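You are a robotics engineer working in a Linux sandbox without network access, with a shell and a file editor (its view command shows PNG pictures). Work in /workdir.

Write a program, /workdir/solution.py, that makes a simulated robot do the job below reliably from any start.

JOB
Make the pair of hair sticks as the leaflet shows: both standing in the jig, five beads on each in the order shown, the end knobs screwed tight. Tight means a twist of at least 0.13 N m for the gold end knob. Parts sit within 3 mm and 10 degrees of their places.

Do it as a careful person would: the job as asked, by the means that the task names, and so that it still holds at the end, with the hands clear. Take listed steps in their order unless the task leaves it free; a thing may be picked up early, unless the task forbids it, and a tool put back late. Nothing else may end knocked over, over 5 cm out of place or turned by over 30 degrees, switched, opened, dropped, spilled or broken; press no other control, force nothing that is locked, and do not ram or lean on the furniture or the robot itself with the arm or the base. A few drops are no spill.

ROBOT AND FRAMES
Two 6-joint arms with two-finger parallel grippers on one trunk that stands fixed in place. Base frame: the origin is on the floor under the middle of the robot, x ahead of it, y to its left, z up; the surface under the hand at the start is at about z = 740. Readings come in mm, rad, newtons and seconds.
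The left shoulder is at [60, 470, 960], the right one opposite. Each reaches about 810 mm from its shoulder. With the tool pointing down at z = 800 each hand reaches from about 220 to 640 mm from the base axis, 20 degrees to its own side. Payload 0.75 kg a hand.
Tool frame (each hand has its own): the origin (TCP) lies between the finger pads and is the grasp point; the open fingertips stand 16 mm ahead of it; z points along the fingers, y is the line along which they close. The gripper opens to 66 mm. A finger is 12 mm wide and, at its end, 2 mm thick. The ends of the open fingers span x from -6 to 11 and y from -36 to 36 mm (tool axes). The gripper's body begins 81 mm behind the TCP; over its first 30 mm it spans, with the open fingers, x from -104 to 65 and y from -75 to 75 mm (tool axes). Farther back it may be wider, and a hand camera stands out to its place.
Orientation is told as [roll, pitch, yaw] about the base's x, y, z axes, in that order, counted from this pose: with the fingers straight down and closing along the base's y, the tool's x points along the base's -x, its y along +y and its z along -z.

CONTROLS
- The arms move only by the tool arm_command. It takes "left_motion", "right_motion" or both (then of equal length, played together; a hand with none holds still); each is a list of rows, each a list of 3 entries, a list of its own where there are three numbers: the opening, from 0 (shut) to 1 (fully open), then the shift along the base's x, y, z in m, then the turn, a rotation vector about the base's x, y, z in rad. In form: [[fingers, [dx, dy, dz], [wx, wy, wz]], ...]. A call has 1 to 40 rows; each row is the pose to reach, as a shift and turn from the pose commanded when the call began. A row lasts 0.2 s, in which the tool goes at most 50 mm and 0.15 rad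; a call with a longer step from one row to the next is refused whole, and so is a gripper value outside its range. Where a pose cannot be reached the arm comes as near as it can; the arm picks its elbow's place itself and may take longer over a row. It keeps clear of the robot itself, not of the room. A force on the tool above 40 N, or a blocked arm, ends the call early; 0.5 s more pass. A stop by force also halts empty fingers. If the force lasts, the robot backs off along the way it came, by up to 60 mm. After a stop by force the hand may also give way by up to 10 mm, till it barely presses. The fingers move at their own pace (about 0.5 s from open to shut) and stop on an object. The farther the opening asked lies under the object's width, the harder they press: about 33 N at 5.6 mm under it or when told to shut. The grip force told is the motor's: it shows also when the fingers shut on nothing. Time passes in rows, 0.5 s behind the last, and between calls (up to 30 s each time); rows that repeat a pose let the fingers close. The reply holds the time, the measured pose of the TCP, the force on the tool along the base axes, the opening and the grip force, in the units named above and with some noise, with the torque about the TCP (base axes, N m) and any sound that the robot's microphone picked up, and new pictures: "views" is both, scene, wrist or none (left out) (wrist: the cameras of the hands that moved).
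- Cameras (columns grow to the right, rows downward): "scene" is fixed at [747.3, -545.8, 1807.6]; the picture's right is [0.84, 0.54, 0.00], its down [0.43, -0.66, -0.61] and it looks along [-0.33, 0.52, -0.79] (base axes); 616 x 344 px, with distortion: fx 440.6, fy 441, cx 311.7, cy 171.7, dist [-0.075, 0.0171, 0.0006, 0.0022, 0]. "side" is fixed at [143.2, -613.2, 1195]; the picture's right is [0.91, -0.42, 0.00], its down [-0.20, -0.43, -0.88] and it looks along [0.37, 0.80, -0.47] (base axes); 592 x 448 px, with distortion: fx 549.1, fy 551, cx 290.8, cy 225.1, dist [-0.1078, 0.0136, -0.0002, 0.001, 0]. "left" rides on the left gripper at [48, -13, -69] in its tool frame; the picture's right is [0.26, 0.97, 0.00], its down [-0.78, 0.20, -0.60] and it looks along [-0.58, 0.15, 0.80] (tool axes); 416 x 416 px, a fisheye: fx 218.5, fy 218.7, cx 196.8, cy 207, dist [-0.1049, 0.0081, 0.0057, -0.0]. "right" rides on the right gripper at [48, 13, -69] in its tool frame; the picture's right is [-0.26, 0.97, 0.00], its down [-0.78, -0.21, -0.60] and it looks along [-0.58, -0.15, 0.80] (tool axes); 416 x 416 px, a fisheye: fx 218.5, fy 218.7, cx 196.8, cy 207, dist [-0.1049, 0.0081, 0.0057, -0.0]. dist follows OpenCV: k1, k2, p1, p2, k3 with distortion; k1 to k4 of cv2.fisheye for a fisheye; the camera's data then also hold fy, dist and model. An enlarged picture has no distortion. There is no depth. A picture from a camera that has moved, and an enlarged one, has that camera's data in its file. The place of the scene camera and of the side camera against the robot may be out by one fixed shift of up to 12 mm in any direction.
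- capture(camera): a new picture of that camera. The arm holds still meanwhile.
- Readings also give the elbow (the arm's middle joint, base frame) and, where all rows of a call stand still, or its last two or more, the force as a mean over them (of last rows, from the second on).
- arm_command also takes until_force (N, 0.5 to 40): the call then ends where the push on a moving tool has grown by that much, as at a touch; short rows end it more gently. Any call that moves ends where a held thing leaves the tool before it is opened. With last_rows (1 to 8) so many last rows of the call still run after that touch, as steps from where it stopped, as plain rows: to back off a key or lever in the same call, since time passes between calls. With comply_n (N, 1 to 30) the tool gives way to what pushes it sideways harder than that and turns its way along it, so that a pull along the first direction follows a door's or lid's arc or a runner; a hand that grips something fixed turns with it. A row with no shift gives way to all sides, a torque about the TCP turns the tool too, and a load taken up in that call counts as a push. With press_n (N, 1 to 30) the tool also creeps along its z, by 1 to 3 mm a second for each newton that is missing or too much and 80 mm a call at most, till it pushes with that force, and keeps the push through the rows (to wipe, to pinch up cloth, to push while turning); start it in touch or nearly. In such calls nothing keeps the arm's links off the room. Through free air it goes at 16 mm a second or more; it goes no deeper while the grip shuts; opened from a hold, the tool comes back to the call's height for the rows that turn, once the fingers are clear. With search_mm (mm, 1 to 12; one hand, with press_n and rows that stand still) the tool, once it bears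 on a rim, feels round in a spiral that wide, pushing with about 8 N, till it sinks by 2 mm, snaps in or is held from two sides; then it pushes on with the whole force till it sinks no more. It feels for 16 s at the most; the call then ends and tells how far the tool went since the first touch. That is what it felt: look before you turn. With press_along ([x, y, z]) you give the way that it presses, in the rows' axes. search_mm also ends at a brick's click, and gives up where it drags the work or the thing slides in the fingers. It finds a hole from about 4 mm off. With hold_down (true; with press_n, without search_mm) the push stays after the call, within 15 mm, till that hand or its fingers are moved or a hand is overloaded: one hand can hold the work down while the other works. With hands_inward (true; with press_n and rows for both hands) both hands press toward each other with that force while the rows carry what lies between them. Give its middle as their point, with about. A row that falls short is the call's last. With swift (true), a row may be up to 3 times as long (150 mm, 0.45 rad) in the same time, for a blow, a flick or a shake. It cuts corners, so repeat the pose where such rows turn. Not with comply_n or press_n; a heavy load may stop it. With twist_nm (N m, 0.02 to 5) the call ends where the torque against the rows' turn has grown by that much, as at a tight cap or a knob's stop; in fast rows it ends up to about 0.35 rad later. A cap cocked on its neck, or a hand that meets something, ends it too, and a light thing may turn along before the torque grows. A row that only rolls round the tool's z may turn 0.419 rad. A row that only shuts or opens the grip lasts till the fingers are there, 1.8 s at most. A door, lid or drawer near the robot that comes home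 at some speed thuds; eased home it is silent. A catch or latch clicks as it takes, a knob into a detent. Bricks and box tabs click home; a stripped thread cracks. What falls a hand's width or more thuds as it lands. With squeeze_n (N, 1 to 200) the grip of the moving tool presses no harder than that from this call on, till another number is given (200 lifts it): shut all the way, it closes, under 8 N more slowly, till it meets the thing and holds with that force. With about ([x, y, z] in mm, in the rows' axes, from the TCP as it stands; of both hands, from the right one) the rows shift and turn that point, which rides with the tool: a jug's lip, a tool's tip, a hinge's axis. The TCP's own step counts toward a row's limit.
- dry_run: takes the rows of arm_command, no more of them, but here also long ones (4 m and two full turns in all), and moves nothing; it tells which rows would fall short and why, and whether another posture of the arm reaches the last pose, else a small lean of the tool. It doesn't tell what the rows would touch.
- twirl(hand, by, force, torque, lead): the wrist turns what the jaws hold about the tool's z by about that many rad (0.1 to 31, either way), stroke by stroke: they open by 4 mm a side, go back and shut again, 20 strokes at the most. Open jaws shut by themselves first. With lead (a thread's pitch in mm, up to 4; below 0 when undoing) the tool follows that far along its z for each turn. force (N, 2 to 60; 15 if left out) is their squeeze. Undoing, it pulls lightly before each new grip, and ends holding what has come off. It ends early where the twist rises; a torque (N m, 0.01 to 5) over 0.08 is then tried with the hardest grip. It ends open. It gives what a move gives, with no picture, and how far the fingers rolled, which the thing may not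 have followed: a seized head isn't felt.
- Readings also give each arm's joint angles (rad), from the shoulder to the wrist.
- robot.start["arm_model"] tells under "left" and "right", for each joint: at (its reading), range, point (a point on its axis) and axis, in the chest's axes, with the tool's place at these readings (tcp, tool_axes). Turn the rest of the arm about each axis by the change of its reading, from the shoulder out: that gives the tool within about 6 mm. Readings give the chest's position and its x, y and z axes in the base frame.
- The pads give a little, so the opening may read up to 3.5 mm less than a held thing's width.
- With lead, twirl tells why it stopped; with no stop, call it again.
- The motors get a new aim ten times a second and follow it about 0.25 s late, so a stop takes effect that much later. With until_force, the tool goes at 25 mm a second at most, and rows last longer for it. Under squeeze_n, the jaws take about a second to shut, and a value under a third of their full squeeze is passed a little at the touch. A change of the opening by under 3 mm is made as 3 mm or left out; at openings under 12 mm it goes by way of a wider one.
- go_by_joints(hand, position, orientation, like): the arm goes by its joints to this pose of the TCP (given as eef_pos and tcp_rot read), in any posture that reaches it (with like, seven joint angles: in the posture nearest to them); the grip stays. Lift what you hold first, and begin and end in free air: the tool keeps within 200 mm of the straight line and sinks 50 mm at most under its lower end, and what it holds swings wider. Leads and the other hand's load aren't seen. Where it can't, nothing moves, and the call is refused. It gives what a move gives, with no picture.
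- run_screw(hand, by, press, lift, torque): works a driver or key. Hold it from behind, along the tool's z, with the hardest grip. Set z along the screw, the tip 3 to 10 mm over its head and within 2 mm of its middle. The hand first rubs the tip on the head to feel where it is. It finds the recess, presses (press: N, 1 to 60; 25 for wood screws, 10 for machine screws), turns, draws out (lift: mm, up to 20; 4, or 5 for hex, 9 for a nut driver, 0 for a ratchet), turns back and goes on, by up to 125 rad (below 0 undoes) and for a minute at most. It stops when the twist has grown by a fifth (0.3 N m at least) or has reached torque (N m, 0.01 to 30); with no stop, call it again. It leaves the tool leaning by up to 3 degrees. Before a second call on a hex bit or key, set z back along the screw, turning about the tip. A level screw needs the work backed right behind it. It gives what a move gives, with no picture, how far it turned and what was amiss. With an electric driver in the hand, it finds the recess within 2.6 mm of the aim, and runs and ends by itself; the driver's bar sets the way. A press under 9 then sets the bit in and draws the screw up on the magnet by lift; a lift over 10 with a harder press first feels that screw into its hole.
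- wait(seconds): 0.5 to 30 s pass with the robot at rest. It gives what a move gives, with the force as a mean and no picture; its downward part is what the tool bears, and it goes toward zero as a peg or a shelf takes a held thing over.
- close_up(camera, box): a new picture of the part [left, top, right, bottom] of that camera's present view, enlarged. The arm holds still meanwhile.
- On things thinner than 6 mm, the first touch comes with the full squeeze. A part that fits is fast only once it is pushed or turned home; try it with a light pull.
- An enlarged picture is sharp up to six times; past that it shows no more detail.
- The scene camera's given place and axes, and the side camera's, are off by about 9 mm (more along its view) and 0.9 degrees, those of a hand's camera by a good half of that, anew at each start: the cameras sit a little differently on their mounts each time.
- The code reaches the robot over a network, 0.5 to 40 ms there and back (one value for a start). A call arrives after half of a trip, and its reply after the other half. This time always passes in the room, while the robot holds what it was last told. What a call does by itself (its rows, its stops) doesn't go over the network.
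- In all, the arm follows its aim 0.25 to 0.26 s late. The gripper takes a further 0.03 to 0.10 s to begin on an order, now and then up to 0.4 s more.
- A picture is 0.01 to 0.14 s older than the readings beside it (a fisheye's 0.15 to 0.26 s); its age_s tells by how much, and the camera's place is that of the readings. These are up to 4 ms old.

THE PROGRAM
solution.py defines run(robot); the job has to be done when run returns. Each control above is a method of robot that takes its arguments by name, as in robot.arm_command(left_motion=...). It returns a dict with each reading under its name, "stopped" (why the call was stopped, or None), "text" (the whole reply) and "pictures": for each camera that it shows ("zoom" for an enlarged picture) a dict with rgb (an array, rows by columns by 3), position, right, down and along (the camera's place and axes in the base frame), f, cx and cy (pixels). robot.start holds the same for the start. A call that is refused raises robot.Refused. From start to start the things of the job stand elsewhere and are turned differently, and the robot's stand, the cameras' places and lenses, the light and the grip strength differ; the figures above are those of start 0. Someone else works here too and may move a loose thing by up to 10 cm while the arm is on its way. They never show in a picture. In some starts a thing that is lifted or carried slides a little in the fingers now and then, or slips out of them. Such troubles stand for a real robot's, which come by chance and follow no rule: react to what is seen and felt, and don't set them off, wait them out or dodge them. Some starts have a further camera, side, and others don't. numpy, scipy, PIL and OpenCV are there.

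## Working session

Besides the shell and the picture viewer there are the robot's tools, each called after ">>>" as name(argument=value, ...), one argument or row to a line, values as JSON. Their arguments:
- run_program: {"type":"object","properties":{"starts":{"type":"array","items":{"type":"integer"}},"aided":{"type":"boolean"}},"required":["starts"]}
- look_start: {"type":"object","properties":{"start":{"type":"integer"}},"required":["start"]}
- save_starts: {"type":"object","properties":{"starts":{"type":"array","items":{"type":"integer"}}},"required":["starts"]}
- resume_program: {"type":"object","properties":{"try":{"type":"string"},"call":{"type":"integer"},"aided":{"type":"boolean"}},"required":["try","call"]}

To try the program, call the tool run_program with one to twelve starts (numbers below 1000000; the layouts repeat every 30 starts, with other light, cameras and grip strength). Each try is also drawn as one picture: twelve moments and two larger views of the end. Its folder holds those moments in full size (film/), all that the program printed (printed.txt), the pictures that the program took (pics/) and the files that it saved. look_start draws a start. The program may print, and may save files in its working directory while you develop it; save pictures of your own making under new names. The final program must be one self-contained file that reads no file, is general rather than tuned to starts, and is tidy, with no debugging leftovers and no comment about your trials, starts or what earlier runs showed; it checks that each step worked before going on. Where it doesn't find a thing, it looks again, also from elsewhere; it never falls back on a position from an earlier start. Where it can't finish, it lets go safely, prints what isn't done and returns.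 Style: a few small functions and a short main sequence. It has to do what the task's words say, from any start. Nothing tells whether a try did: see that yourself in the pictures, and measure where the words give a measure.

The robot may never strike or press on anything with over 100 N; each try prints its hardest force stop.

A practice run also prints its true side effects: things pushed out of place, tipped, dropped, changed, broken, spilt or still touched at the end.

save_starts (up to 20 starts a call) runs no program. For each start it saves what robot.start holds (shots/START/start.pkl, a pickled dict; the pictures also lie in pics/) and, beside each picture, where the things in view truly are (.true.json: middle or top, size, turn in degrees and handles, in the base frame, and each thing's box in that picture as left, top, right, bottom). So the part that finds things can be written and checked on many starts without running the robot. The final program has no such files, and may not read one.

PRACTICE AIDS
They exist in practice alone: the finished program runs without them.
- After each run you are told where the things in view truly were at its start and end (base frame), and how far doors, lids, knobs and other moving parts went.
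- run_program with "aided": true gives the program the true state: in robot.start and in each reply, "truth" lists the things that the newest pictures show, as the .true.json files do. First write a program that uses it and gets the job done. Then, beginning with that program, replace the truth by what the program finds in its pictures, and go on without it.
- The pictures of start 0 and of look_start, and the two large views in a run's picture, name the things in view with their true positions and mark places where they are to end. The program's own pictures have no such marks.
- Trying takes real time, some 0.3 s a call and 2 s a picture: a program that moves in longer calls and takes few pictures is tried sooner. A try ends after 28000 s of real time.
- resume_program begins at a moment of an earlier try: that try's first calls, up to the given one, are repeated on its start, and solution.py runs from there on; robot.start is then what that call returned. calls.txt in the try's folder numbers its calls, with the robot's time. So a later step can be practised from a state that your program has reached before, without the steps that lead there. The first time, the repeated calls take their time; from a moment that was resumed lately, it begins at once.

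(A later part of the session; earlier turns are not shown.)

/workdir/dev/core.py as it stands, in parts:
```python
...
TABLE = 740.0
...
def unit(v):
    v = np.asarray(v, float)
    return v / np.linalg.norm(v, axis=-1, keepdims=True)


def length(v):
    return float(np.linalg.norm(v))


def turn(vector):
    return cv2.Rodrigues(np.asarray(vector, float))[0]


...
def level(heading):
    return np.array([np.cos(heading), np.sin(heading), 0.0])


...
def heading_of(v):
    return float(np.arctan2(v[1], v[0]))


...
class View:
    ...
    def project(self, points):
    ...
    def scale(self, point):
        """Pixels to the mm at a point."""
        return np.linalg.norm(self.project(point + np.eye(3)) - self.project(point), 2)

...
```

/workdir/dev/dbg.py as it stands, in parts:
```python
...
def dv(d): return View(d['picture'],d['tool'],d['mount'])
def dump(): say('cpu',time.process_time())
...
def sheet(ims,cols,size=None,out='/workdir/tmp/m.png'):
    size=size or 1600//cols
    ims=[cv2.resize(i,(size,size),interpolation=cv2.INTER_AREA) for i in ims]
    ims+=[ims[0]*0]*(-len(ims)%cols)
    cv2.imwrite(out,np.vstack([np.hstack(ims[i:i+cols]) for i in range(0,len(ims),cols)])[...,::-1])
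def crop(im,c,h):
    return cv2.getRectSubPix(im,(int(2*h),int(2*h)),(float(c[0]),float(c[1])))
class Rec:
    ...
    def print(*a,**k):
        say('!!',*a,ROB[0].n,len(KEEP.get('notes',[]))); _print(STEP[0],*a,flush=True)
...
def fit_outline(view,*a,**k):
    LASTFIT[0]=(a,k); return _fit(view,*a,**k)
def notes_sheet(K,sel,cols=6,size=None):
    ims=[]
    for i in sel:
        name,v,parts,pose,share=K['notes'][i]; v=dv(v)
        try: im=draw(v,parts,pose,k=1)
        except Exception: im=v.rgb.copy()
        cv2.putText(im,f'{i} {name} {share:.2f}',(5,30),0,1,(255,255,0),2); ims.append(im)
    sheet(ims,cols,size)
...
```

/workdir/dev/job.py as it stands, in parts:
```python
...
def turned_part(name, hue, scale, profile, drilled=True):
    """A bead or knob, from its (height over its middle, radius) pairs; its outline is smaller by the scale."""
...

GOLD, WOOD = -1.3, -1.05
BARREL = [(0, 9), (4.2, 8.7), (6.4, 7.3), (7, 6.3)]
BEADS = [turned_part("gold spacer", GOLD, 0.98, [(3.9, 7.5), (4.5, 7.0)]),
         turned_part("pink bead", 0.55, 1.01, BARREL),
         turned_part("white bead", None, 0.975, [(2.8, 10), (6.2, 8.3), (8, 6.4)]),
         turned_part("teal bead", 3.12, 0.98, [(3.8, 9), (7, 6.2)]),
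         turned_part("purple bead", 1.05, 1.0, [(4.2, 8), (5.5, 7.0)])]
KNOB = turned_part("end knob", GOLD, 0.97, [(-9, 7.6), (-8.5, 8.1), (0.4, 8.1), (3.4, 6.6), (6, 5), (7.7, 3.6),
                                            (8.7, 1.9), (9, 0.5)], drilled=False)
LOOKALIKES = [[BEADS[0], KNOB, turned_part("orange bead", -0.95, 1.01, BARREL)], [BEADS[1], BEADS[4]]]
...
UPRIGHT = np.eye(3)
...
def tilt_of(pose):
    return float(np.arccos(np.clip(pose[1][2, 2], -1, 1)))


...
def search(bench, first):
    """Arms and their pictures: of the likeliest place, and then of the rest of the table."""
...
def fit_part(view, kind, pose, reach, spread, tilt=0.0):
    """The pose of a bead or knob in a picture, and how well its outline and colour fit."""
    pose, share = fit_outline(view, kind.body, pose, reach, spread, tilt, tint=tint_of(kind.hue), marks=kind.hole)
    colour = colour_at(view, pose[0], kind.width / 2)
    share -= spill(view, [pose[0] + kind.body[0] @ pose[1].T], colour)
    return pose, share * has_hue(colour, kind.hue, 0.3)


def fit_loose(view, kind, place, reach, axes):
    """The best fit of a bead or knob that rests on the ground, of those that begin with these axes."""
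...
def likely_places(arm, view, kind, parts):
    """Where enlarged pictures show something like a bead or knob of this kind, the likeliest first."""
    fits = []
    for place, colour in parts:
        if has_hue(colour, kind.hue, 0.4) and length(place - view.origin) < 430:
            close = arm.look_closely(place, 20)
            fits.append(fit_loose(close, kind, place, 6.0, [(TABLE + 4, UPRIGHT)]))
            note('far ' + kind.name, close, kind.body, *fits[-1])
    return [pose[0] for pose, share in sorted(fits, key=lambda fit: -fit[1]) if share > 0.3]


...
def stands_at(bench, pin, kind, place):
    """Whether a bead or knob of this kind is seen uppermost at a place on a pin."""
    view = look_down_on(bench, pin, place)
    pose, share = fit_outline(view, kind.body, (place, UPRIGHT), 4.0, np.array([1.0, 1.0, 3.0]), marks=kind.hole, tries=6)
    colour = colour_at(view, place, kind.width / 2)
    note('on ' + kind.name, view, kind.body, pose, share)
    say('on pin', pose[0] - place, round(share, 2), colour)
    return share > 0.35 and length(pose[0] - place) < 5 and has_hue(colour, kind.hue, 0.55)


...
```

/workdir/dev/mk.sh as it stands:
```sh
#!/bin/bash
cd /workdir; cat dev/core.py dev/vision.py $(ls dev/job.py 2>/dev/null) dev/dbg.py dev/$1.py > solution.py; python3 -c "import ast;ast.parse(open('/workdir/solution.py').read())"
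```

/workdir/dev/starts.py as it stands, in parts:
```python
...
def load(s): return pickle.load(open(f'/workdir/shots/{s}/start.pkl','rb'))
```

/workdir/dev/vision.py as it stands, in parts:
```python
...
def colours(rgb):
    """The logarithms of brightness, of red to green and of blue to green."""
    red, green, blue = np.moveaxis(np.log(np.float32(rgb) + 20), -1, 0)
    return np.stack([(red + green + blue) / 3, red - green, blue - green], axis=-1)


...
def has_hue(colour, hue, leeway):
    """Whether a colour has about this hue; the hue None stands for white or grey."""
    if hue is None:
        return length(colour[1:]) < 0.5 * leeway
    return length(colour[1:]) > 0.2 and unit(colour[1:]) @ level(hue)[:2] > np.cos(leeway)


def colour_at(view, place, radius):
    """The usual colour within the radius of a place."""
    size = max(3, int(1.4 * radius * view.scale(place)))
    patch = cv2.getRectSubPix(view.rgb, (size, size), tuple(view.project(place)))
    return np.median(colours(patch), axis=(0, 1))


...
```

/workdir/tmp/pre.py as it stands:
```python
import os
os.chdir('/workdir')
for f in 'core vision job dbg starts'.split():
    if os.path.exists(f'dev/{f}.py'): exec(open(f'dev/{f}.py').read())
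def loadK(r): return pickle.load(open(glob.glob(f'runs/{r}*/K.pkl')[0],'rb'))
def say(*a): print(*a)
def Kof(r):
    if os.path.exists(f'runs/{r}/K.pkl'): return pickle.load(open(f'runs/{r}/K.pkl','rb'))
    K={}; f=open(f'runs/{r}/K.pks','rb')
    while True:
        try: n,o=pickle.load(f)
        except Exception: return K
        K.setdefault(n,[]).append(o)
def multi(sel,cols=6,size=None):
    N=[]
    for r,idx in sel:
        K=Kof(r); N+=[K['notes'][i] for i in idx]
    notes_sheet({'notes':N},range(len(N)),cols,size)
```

View /workdir/tmp/m.png

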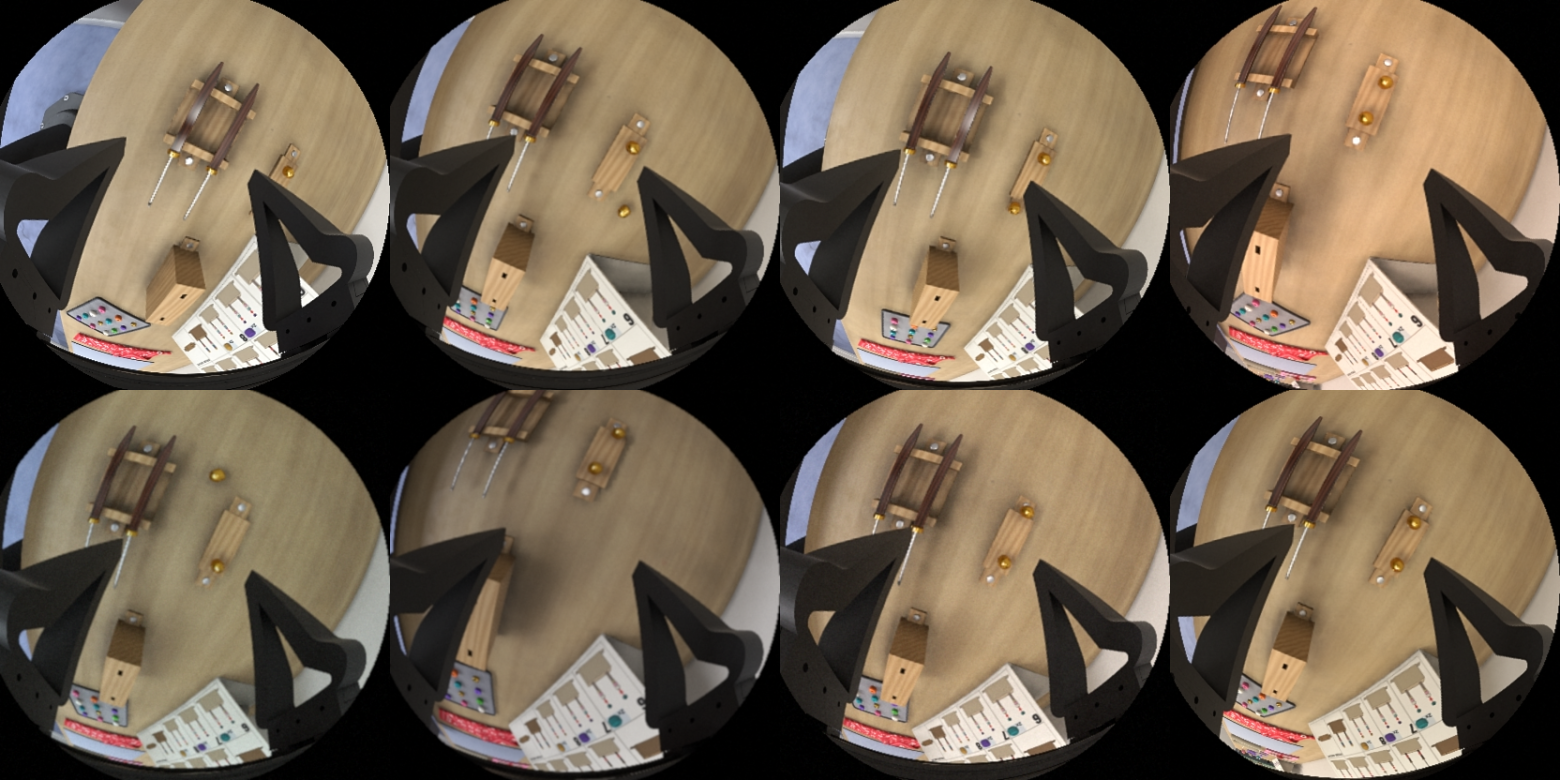

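```bash
cd /workdir; grep -n -B7 '!! Trying' runs/042_start68/say.txt | cut -c1-150 | head -50; grep -A200 '=== 16' runs/042_start73/say.txt | cut -c1-150 | head -50;  grep -A200 '=== 16' runs/042_start63/say.txt | cut -c1-150 | head -12; python3 - <<'EOF'
exec(open('/workdir/tmp/pre.py').read())
def idx(r,f): return [i for i,n in enumerate(Kof(r)['notes']) if f(n)]
a=idx('042_start68',lambda n:n[0]=='near' and n[4]<0.45)[:4]
b=idx('042_start68',lambda n:n[0]=='white bead')[:3]
c=idx('042_start73',lambda n:'knob' in n[0] or n[0]=='near'); 
K=Kof('042_start73'); import re
n0=int(re.search(r'=== 16 .* (\d+)\n',open('runs/042_start73/say.txt').read()).group(1))
n1=int(re.search(r'=== 16 .* (\d+)\n',open('runs/042_start63/say.txt').read()).group(1))
print(a,b,n0,n1)
multi([('042_start68',a+b[:2]),('042_start73',range(n0,n0+18)),('042_start63',range(n1,n1+6))],6,260)
EOF
```

```text
81-near [ 335.06 -216.8   751.05] 0.84
82-at [-0.46  0.71 -0.14] [ 0.75 -0.81 11.94]
83-held [ 0.75 -0.   11.94] [ 0.42  0.66 12.01] [-0.04  0.01  1.  ] 0.83 16.4
84-put [-0.19  0.94 -1.02] [0.8 4.  0.2]
85-seen pink bead [250.85  96.59 744.4 ] 0.0 [0.89 0.  ]
86-seen pink bead [250.15  94.23 745.82] 0.0 [0.86 0.  ]
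87-near [250.63  94.43 746.12] 0.0
88:!! Trying again: the pink bead is no longer where it was. 374 94
--
101-seen white bead [ 379.53 -239.06  752.31] 0.0 [0.91]
102-near [ 379.68 -238.58  752.27] 0.89
103-at [0.19 0.51 0.94] [ 1.91 -0.3  11.98]
104-held [ 1.91 -0.   11.98] [ 2.24  0.62 12.22] [-0.02  0.    1.  ] 0.76 18.2
105-put [ 0.45  0.05 -0.81] [ 1.2  2.  -1.2]
106-seen white bead [251.84  96.62 747.12] 0.0 [0.91]
107-seen white bead [251.39  96.17 747.95] 0.0 [0.]
108:!! Trying again: the white bead is not where it was thought to be. 437 112
109-seen white bead [251.38  96.16 748.08] 0.0 [0.]
110-the white bead is not where it was thought to be
111-seen white bead [ 331.27 -112.47  751.96] 0.0 [0.93]
112-seen white bead [ 332.3  -113.86  753.01] 0.0 [0.91]
113-near [ 331.65 -112.92  752.43] 0.0
114:!! Trying again: the white bead is no longer where it was. 455 118
115-seen white bead [ 331.05 -112.15  751.99] 0.0 [0.93]
116-seen white bead [ 331.62 -112.76  752.64] 0.0 [0.9]
117-near [ 331.67 -113.09  752.6 ] 0.0
118:!! Trying again: the white bead is no longer where it was. 469 123
119-seen white bead [ 331.27 -112.11  751.82] 0.0 [0.92]
120-seen white bead [ 331.76 -112.63  752.55] 0.0 [0.92]
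121-near [ 331.77 -112.91  752.76] 0.0
122:!! Trying again: the white bead is no longer where it was. 483 128
123-seen white bead [ 331.11 -112.11  752.27] 0.0 [0.92]
124-seen white bead [ 331.89 -112.78  752.47] 0.0 [0.91]
125-near [ 331.65 -112.87  752.39] 0.0
126:!! Trying again: the white bead is no longer where it was. 497 133
127-seen white bead [ 331.08 -112.28  751.97] 0.0 [0.93]
128-seen white bead [ 331.61 -112.88  752.51] 0.0 [0.91]
129-near [ 331.65 -112.86  752.73] 0.0
130:!! Trying again: the white bead is no longer where it was. 511 138
131-seen white bead [ 331.14 -112.27  752.02] 0.0 [0.93]
132-seen white bead [ 331.68 -112.81  752.69] 0.0 [0.91]
133-near [ 331.79 -112.89  752.42] 0.0
134:!! Trying again: the white bead is no longer where it was. 525 143
=== 16 setting on the left end knob 2147.4 969 203
seen end knob [450.61 379.81 752.27] 0.55 [0.51 0.72 0.  ]
seen end knob [454.24 377.38 745.15] 1.57 [0.56 0.65 0.  ]
near [454.19 377.27 745.33] 0.64
at [-0.66 -0.36 -0.03] [ 0.45 -3.27 11.39]
held [ 0.45 -0.   11.39] [ 0.08 -1.08 11.14] [-0.62 -0.78 -0.03] 0.77 16.9
!! Trying again: the left arm finds no free way to [314.  57. 804.]. 991 210
put [ 1.63 -0.84  0.25] [-2.9  1.6  5.3]
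seen end knob [454.65 381.26 753.38] 0.42 [0.56 0.7  0.  ]
seen end knob [458.64 378.65 744.05] 1.57 [0.56 0.64 0.  ]
!! Trying again: the end knob is not where it was thought to be. 1014 216
seen end knob [454.52 381.4  753.33] 0.44 [0.56 0.7  0.  ]
seen end knob [458.76 378.73 743.97] 1.57 [0.56 0.64 0.  ]
!! Trying again: the end knob is not where it was thought to be. 1030 222
seen end knob [454.38 381.03 753.47] 0.41 [0.57 0.7  0.  ]
seen end knob [458.46 378.83 744.27] 1.57 [0.59 0.63 0.  ]
!! Trying again: the end knob is not where it was thought to be. 1046 228
seen end knob [454.14 381.98 752.84] 0.53 [0.46 0.69 0.  ]
seen end knob [458.56 378.74 744.21] 1.57 [0.55 0.63 0.  ]
!! Trying again: the end knob is not where it was thought to be. 1062 234
seen end knob [453.92 381.77 752.58] 0.52 [0.38 0.72 0.  ]
seen end knob [458.7  378.73 744.05] 1.57 [0.57 0.66 0.  ]
near [458.42 378.86 744.86] 0.64
at [0.15 0.39 0.48] [ 1.09 -4.43 11.74]
held [ 1.09 -0.   11.74] [ 1.11 -1.19 11.04] [-0.61 -0.79  0.01] 0.8 16.9
put [ 0.88 -1.38 -0.09] [-0.9  0.5 -0.7]
seen end knob [312.04  62.17 753.41] 0.0 [0.06 0.11 0.  ]
!! Trying again: the end knob is not where it was thought to be. 1096 243
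seen end knob [312.05  60.98 747.51] 1.57 [0.49 0.66 0.  ]
seen end knob [311.34  61.03 751.12] 0.5 [0.37 0.72 0.  ]
near [311.37  61.05 750.23] 0.54
at [-0.14 -0.88  1.06] [-1.09 -1.17  7.69]
held [-1.09 -0.    7.69] [-1.4   0.2   7.46] [-0.39 -0.19  0.9 ] 0.55 14.8
put [ 0.21  0.14 -1.18] [-1.4  2.9  8.9]
seen end knob [275.24  95.21 752.66] 0.0 [0.43 0.51 0.  ]
!! Trying again: the end knob is not where it was thought to be. 1136 250
!! FAILED setting on the left end knob 1136 250
cpu 251.49
=== 16 setting on the left end knob 2130.8 937 208
seen end knob [525.87 235.05 745.9 ] 1.57 [0.54 0.61 0.  ]
the end knob is not where it was thought to be
!! Trying again: no loose end knob is to be seen. 980 221
seen end knob [525.93 235.23 745.76] 1.57 [0.53 0.62 0.  ]
the end knob is not where it was thought to be
!! Trying again: no loose end knob is to be seen. 1026 236
seen end knob [525.52 235.14 746.16] 1.57 [0.56 0.6  0.  ]
the end knob is not where it was thought to be
!! Trying again: no loose end knob is to be seen. 1073 252
seen end knob [525.94 235.04 746.  ] 1.57 [0.54 0.62 0.  ]
the end knob is not where it was thought to be
[93, 117, 122, 127] [106, 107, 110] 203 208
```

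View /workdir/tmp/m.png

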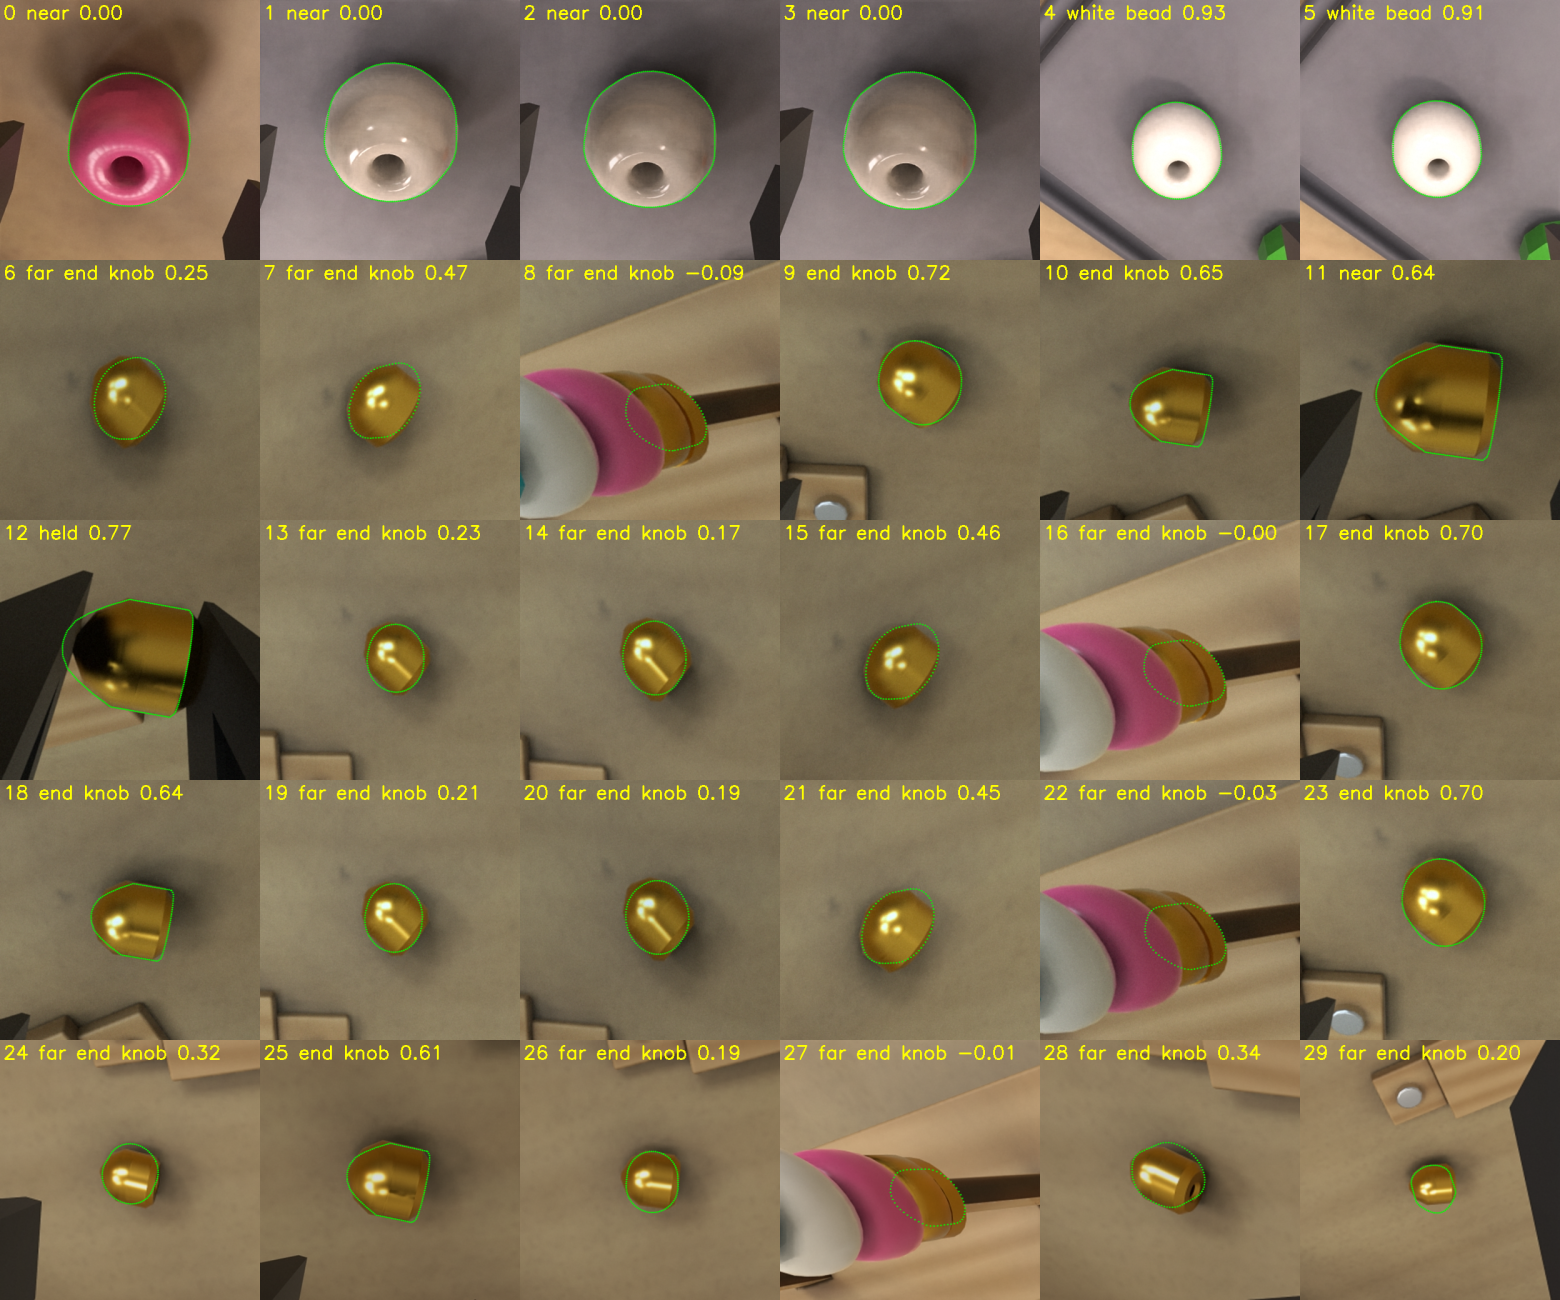

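```bash
cd /workdir; grep -A60 '=== 14' runs/042_start65/say.txt | grep -E "seen|near|held|put|press|gap|===" | cut -c1-150| head -14;  grep -A60 '=== 16' runs/042_start65/say.txt | grep -E "seen|near|held|put|press|gap|===" | cut -c1-150 | head -14; python3 - <<'EOF'
exec(open('/workdir/tmp/pre.py').read())
K=Kof('042_start73'); ims=[]
def br(v,p,h=120):
    im=crop(v.rgb,v.project(p),h); return np.uint8(255*(cv2.resize(im,(780,780),interpolation=cv2.INTER_CUBIC)/255.)**0.6)
for i in (208,209,239,240):
    n=K['notes'][i]; v=dv(n[1]); print(i,n[0],v.scale(n[3][0]),unit(n[3][0]-v.origin)@n[3][1][:,2]); ims.append(br(v,n[3][0],130))
sheet(ims,2,640)
EOF
```

```text
=== 14 setting on the right end knob 1778.0 825 205
seen end knob [543.   330.   756.03] 0.0 [0.14 0.79 0.58]
seen end knob [542.48 330.   756.11] 0.0 [0.4  0.82 0.6 ]
near [542.38 328.86 757.27] 0.69
held [-0.44  0.   11.73] [-0.49  0.8  12.24] [0.01 0.02 1.  ] 0.65 14.6
held [-0.44  0.   11.73] [-0.75  0.87 12.3 ] [-0.05 -0.06  1.  ] 0.72 14.6
press [ 2.23 -0.93 -0.57]
held [-0.44  0.   11.73] [-0.72  0.75 12.69] [0.05 0.01 1.  ] 0.73 14.6
gap [-0.19  0.1   5.12] 0.81
=== 15 tightening the right end knob 1875.2 870 217
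=== 16 setting on the left end knob 2477.1 1098 221
seen end knob [535.48 254.55 756.66] 0.57 [0.69 0.94 0.32]
seen end knob [535.39 254.45 756.72] 0.57 [0.72 0.95 0.31]
near [534.49 254.74 756.35] 0.75
held [ 2.28 -0.    7.83] [2.43 0.3  7.9 ] [-0.51  0.09  0.86] 0.8 14.8
put [ 0.72 -0.29  2.35] [-3.5  7.9  1.6]
seen end knob [361.72  60.03 751.44] 0.0 [0.67 0.86 0.  ]
seen end knob [361.82  60.62 750.85] 0.0 [0.73 0.96 0.49]
near [361.66  60.97 751.26] 0.83
held [-0.6   0.    9.95] [-0.52  0.73  9.92] [-0.02  0.01  1.  ] 0.69 14.6
held [-0.6   0.    9.95] [-0.47  0.58 10.33] [-0.03 -0.    1.  ] 0.72 14.6
press [ 1.73 -0.47 -1.07]
held [-0.6   0.    9.95] [-0.46  0.75  9.92] [-0.01  0.03  1.  ] 0.7 14.6
gap [0.5  0.42 4.86] 0.64
208 near 10.994569921546875 0.01248148665812991
209 held 11.127408645800623 -0.01109533636360346
239 end knob 7.315324986607773 -0.0764687916624564
240 near 11.216354202658437 -0.05228257181386415
```

View /workdir/tmp/m.png

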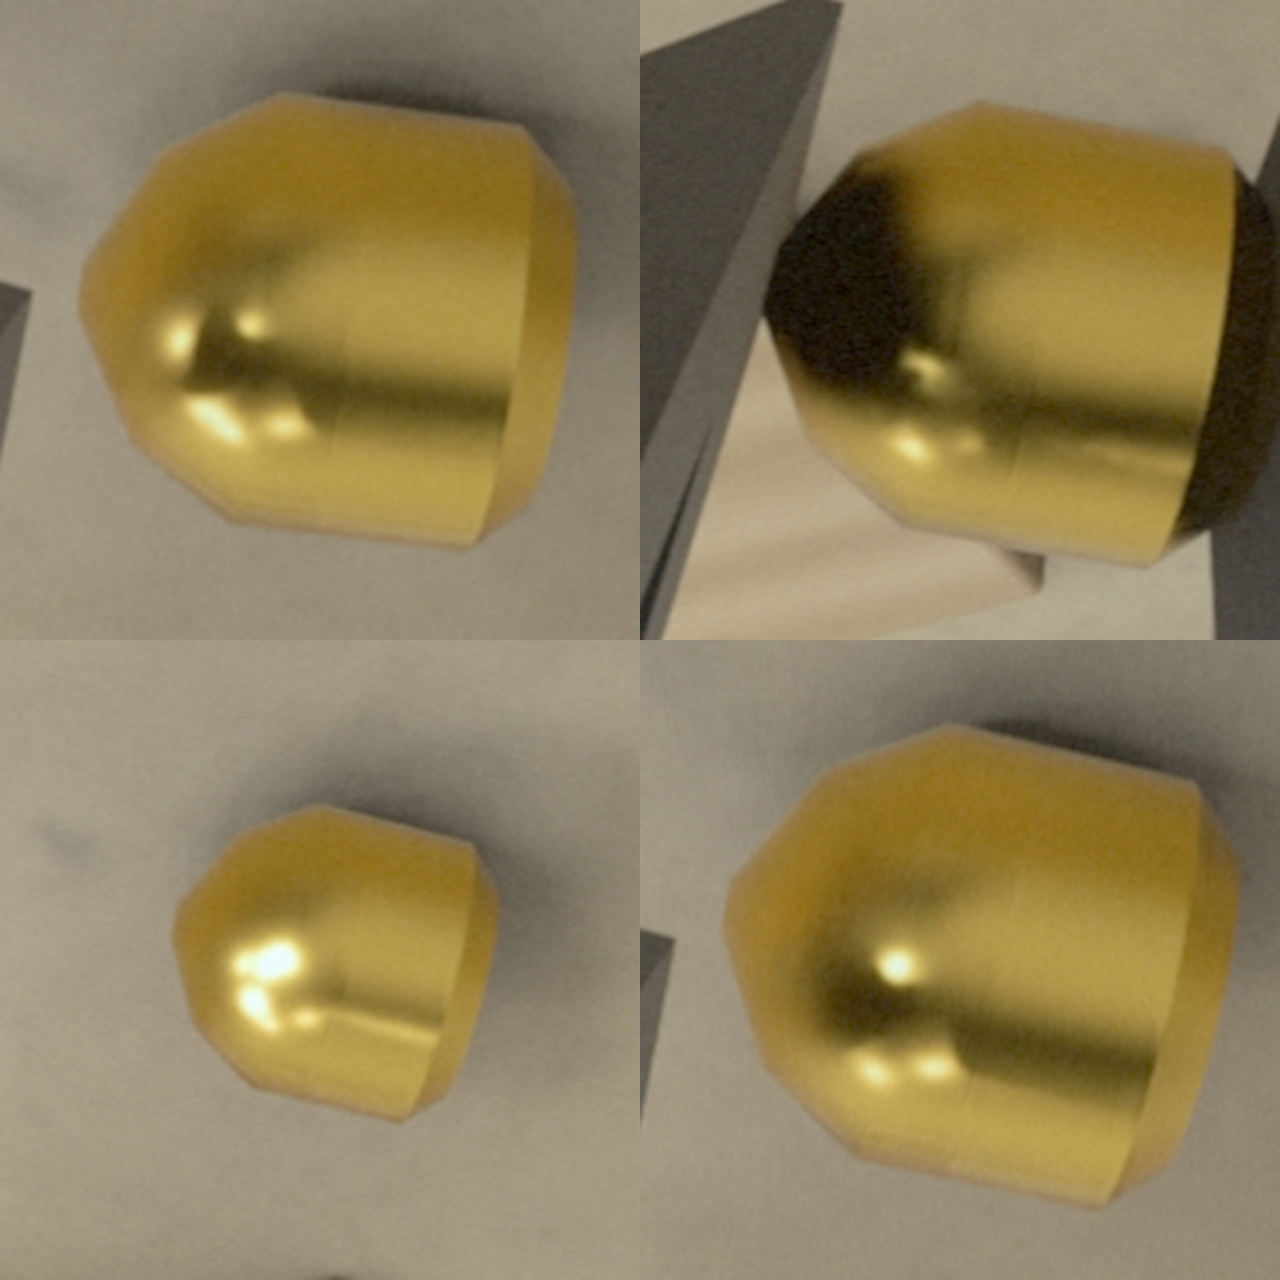

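```bash
cd /workdir; cat > tmp/t15.py <<'EOF'
exec(open('/workdir/tmp/pre.py').read())
import collections
kinds={k.name:k for k in BEADS+[KNOB,LOOKALIKES[0][2]]}
def kind_of(parts): return next((k for k in kinds.values() if k.body[0].shape==parts[0].shape and np.allclose(k.body[0],parts[0])),None)
D=[];KN=[]
for s in (61,63,65,68,73,79):
    K=Kof(f'042_start{s}'); row=collections.defaultdict(list)
    for i,(name,d,parts,pose,share) in enumerate(K['notes']):
        k=kind_of(parts)
        if k is None or name in('under','held') or name.startswith('on'): 
            if not(k is KNOB and name=='held'): continue
        v=dv(d)
        if k is KNOB and share>0.6: KN.append((s,i,name,d,pose))
        if name=='held' or (share<0.6 and name!='near'): continue
        c=colour_at(v,pose[0],k.width/2); row[k.name].append((heading_of(c[1:]),length(c[1:])))
    print(s,' | '.join(f"{n[:6]} h {np.min(a,0)[0]:.2f}..{np.max(a,0)[0]:.2f} s {np.min(a,0)[1]:.2f}..{np.max(a,0)[1]:.2f}" for n,a in row.items()))
    for side in ('left','right'):
        ims=np.array([cv2.imread(f)[...,::-1] for f in sorted(glob.glob(f'runs/042_start{s}/pics/*{side}.png'))[1:15]])
        c=colours(ims).reshape(-1,3); c=c[c[:,0]>4.4]
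        print('    ',side,'median',np.median(c,0),'bright',np.median(c[c[:,0]>np.percentile(c[:,0],95)],0))
pickle.dump(KN,open('tmp/knobs.pkl','wb')); print(len(KN))
EOF
python3 tmp/t15.py
```

```text
61 gold s h -1.29..-1.22 s 0.87..0.96 | pink b h 0.31..0.44 s 0.68..0.82 | white  h -1.46..-0.99 s 0.03..0.10 | teal b h 3.08..3.11 s 0.67..1.32 | purple h 1.08..1.15 s 0.62..0.86 | end kn h -1.28..-1.27 s 0.89..0.93
     left median [ 5.17  0.1  -0.17] bright [ 5.61  0.   -0.01]
     right median [ 5.11  0.05 -0.05] bright [ 5.49  0.03 -0.04]
63 gold s h -1.29..-1.25 s 0.70..0.96 | end kn h -1.28..-1.26 s 0.93..0.96 | pink b h 0.30..0.47 s 0.64..0.83 | white  h -1.57..-0.96 s 0.00..0.12 | teal b h 3.10..3.14 s 0.60..1.55 | purple h 1.08..1.12 s 0.66..0.86
     left median [ 5.02  0.12 -0.22] bright [ 5.48  0.02 -0.04]
     right median [ 5.23  0.09 -0.07] bright [ 5.61  0.   -0.  ]
65 gold s h -1.29..-1.23 s 0.84..0.99 | end kn h -1.29..-1.26 s 0.94..0.99 | pink b h 0.30..0.45 s 0.57..0.84 | white  h -1.57..-0.84 s 0.05..0.12 | teal b h 3.11..3.14 s 0.67..1.46 | purple h 1.05..1.10 s 0.70..0.86
     left median [ 5.16  0.13 -0.22] bright [ 5.61  0.   -0.03]
     right median [ 5.21  0.14 -0.09] bright [ 5.55  0.04 -0.05]
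68 gold s h -1.23..-1.18 s 0.74..0.97 | pink b h 0.22..0.41 s 0.66..0.87 | white  h -1.57..-0.62 s 0.01..0.17
     left median [ 5.15  0.2  -0.24] bright [ 5.53  0.07 -0.07]
     right median [ 5.23  0.14 -0.07] bright [ 5.58  0.02 -0.05]
73 gold s h -1.33..-1.23 s 0.85..1.00 | pink b h 0.34..0.46 s 0.66..0.85 | white  h -2.00..-0.87 s 0.04..0.13 | teal b h -3.14..3.14 s 0.69..1.53 | purple h 1.04..1.19 s 0.67..0.86 | end kn h -1.34..-1.31 s 0.82..0.93
     left median [ 4.98  0.07 -0.2 ] bright [ 5.44 -0.04 -0.02]
     right median [ 5.1   0.14 -0.11] bright [ 5.52  0.06 -0.09]
79 gold s h -1.28..-1.26 s 0.79..0.86 | pink b h 0.40..0.48 s 0.69..0.83 | white  h -0.83..-0.33 s 0.02..0.06 | teal b h 3.05..3.07 s 0.59..1.29 | purple h 1.16..1.17 s 0.66..0.89 | end kn h -1.26..-1.25 s 0.86..0.90
     left median [ 4.93  0.12 -0.18] bright [5.45 0.01 0.  ]
     right median [ 5.06  0.06 -0.01] bright [5.53 0.01 0.  ]
105
```

```bash
cd /workdir; cat > tmp/t16.py <<'EOF'
exec(open('/workdir/tmp/pre.py').read())
KN=pickle.load(open('tmp/knobs.pkl','rb'))
KN=[k for k in KN if not k[2].startswith('far')]
up=[k for k in KN if tilt_of(k[4])<0.1 and k[2]!='held' and not (k[0]==73 and k[1]>203)][::2]; ly=[k for k in KN if tilt_of(k[4])>1.4 and k[2]!='held'][::2]; he=[k for k in KN if k[2]=='held' and tilt_of(k[4])<0.1][::3]
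print(len(up),len(ly),len(he))
def ev(kn):
    out=[]
    for G in (up,ly,he):
        sh=[]
        for s,i,name,d,pose in G:
            v=dv(d)
            if G is he: p,x=fit_outline(v,kn.body,pose,4.,1.5,.05)
            else: p,x=fit_part(v,kn,pose,3.,np.array([3,3,4.]),np.array([0,0,.5])*(G is ly))
            sh.append((x,p[0][2]+(kn.body[0]@p[1][2]).min()))
        sh=np.array(sh); out+=[sh[:,0].min(),sh[:,0].mean()]+([np.median(sh[:,1])] if G is not he else [])
    return np.array(out)
print('old',ev(KNOB))
for sc in (0.97,0.985,1.0):
  for P in ([(-9,5.8),(-6.9,8),(2.1,8),(6.4,5.2),(8.9,.5)],[(-9,5.8),(-7,8),(2,8),(6.5,5.2),(9,.6)]):
    print(sc,P,ev(turned_part('end knob',GOLD,sc,P,drilled=False)))
EOF
python3 tmp/t16.py
```

```text
13 7 14
old [  0.74   0.84 747.02   0.61   0.64 736.82   0.63   0.69]
0.97 [(-9, 5.8), (-6.9, 8), (2.1, 8), (6.4, 5.2), (8.9, 0.5)] [  0.8    0.86 746.94   0.91   0.96 739.11   0.68   0.75]
0.97 [(-9, 5.8), (-7, 8), (2, 8), (6.5, 5.2), (9, 0.6)] [  0.82   0.87 747.28   0.91   0.95 738.83   0.67   0.75]
0.985 [(-9, 5.8), (-6.9, 8), (2.1, 8), (6.4, 5.2), (8.9, 0.5)] [  0.8    0.87 745.76   0.91   0.96 737.5    0.68   0.76]
0.985 [(-9, 5.8), (-7, 8), (2, 8), (6.5, 5.2), (9, 0.6)] [  0.83   0.87 745.84   0.9    0.95 737.2    0.67   0.76]
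1.0 [(-9, 5.8), (-6.9, 8), (2.1, 8), (6.4, 5.2), (8.9, 0.5)] [  0.79   0.86 744.52   0.91   0.96 735.9    0.67   0.75]
1.0 [(-9, 5.8), (-7, 8), (2, 8), (6.5, 5.2), (9, 0.6)] [  0.82   0.86 744.31   0.9    0.95 735.6    0.65   0.75]
```

```bash
cd /workdir; python3 - <<'EOF'
s=open('dev/job.py').read()
def rep(a,b,n=1):
    global s
    assert s.count(a)>=1,a
    s=s.replace(a,b)
a=s.index('KNOB = turned_part'); b=s.index('LOOKALIKES')
s=s[:a]+'KNOB = turned_part("end knob", GOLD, 0.965, [(-9, 5.8), (-7, 8), (2, 8), (6.5, 5.2), (9, 0.6)], drilled=False)\n'+s[b:]
rep('GOLD, WOOD = -1.3, -1.05','GOLD, WOOD = -1.27, -1.05')
rep('"pink bead", 0.55','"pink bead", 0.38'); rep('"teal bead", 3.12','"teal bead", 3.1'); rep('"purple bead", 1.05','"purple bead", 1.12')
rep('has_hue(colour, kind.hue, 0.3)','has_hue(colour, kind.hue, 0.35)')
rep('has_hue(colour, kind.hue, 0.55)','has_hue(colour, kind.hue, 0.4)')
open('dev/job.py','w').write(s)
s=open('dev/vision.py').read()
rep('length(colour[1:]) < 0.5 * leeway','length(colour[1:]) < 0.8 * leeway')
open('dev/vision.py','w').write(s)
EOF
cat > tmp/t17.py <<'EOF'
exec(open('/workdir/tmp/pre.py').read())
import re
N=[]
for s,step in ((73,16),(63,16),(65,16),(79,14),(79,16)):
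    K=Kof(f'042_start{s}'); n0=int(re.search(rf'=== {step} .* (\d+)\n',open(f'runs/042_start{s}/say.txt').read()).group(1)); c=0
    for i in range(n0,len(K['notes'])):
        name,d,parts,pose,share=K['notes'][i]
        if 'knob' not in name or share<0.1: continue
        if s==73 and 212<i<241: continue
        c+=1
        if c>{73:12,63:5,65:5,79:3}[s]: break
        v=dv(d); place=pose[0]; out=[]
        for tilts in ([0],[0.5],[np.pi/2]):
            hyp=[(TABLE+r,UPRIGHT) for r in (1,7)] if tilts==[0] else [(TABLE+3, turn(level(h)*t)) for t in tilts for h in np.arange(8)*np.pi/4]
            out.append(fit_loose(v,KNOB,place,4.,hyp))
        g=fit_loose(v,BEADS[0],place,4.,[(TABLE+r,UPRIGHT) for r in (1,7)]+[(TABLE+3, turn(level(h)*t)) for t in (.5,np.pi/2) for h in np.arange(8)*np.pi/4])
        print(s,i,name,'ray',round(np.arccos(-unit(place-v.origin)[2]),2),' | '.join(f'{sh:.2f} t{tilt_of(p):.2f} h{heading_of(p[1][:,2]):.2f}' for p,sh in out),'| spacer %.2f'%g[1])
        p,sh=max(out,key=lambda f:f[1]); N.append((f'{s}:{i}',d,KNOB.body,p,sh))
notes_sheet({'notes':N},range(len(N)),7,220)
EOF
time python3 tmp/t17.py
```

```text
73 203 far end knob ray 0.19 0.25 t0.00 h0.00 | 0.68 t0.35 h0.47 | 0.94 t1.57 h-2.26 | spacer 0.29
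73 204 far end knob ray 0.37 0.48 t0.00 h0.00 | 0.79 t0.32 h0.11 | 0.95 t1.57 h-2.27 | spacer 0.22
73 206 end knob ray 0.6 0.34 t0.00 h0.00 | 0.73 t0.44 h2.20 | 0.94 t1.57 h-2.22 | spacer 0.57
73 207 end knob ray 0.62 0.38 t0.00 h0.00 | 0.61 t0.66 h3.12 | 0.90 t1.57 h-2.23 | spacer 0.58
73 210 far end knob ray 0.18 0.20 t0.00 h0.00 | 0.66 t0.38 h1.27 | 0.97 t1.57 h-2.29 | spacer 0.44
73 211 far end knob ray 0.12 0.16 t0.00 h0.00 | 0.63 t0.41 h1.09 | 0.97 t1.57 h-2.28 | spacer 0.40
73 212 far end knob ray 0.38 0.47 t0.00 h0.00 | 0.71 t0.34 h0.16 | 0.96 t1.57 h-2.28 | spacer 0.23
73 242 end knob ray 0.26 0.10 t0.00 h0.00 | 0.68 t0.48 h1.06 | 0.94 t1.57 h-2.53 | spacer 0.58
73 243 far end knob ray 0.67 0.52 t0.00 h0.00 | 0.92 t0.39 h2.63 | 0.90 t1.57 h-2.53 | spacer 0.42
73 245 end knob ray 0.61 0.33 t0.00 h0.00 | 0.53 t0.62 h1.73 | 0.95 t1.57 h-2.52 | spacer 0.50
73 246 end knob ray 0.5 0.50 t0.00 h0.00 | 0.88 t0.52 h-2.81 | 0.94 t1.57 h-2.53 | spacer 0.33
73 249 end knob ray 0.49 0.52 t0.00 h0.00 | 0.85 t0.51 h1.33 | 0.91 t1.57 h1.67 | spacer 0.43
63 208 far end knob ray 0.37 0.33 t0.00 h0.00 | 0.63 t0.62 h-2.48 | 0.89 t1.57 h-1.96 | spacer 0.39
63 209 end knob ray 0.55 0.21 t0.00 h0.00 | 0.58 t0.55 h2.34 | 0.96 t1.57 h-1.97 | spacer 0.54
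63 210 far end knob ray 0.3 0.18 t0.00 h0.00 | 0.58 t0.44 h1.87 | 0.98 t1.57 h-1.97 | spacer 0.38
63 212 far end knob ray 0.57 0.37 t0.00 h0.00 | 0.92 t0.66 h-2.61 | 0.93 t1.57 h-1.96 | spacer 0.29
63 213 far end knob ray 0.73 0.27 t0.00 h0.00 | 0.65 t0.69 h2.43 | 0.98 t1.57 h-1.98 | spacer 0.40
65 221 far end knob ray 0.24 0.26 t0.00 h0.00 | 0.91 t0.45 h3.08 | 0.54 t1.57 h-3.12 | spacer 0.45
65 224 far end knob ray 0.32 0.64 t0.00 h0.00 | 0.96 t0.33 h-2.92 | 0.49 t1.57 h-0.01 | spacer 0.69
65 226 end knob ray 0.61 0.58 t0.00 h0.00 | 0.93 t0.58 h2.74 | 0.69 t1.57 h2.46 | spacer 0.68
65 227 end knob ray 0.61 0.51 t0.00 h0.00 | 0.95 t0.57 h3.07 | 0.60 t1.57 h2.43 | spacer 0.72
65 230 end knob ray 0.24 0.86 t0.00 h0.00 | 0.86 t0.00 h1.38 | 0.50 t1.57 h0.15 | spacer 0.75
79 155 far end knob ray 0.17 0.81 t0.00 h0.00 | 0.94 t0.18 h2.03 | 0.49 t1.57 h-0.01 | spacer 0.67
79 156 far end knob ray 0.19 0.84 t0.00 h0.00 | 0.89 t0.21 h-2.16 | 0.47 t1.57 h0.86 | spacer 0.61
79 157 end knob ray 0.59 0.84 t0.00 h0.00 | 0.79 t0.08 h3.10 | 0.72 t1.57 h0.03 | spacer 0.54
79 171 far end knob ray 0.16 0.82 t0.00 h0.00 | 0.94 t0.17 h2.02 | 0.47 t1.57 h0.02 | spacer 0.69
79 172 far end knob ray 0.78 0.47 t0.00 h0.00 | 0.47 t0.51 h-2.37 | 0.67 t1.57 h2.41 | spacer 0.24
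79 173 end knob ray 0.78 0.87 t0.00 h0.00 | 0.86 t0.13 h2.41 | 0.74 t1.57 h-0.75 | spacer 0.43
real	1m31.305s
user	1m28.379s
sys	0m2.583s
```

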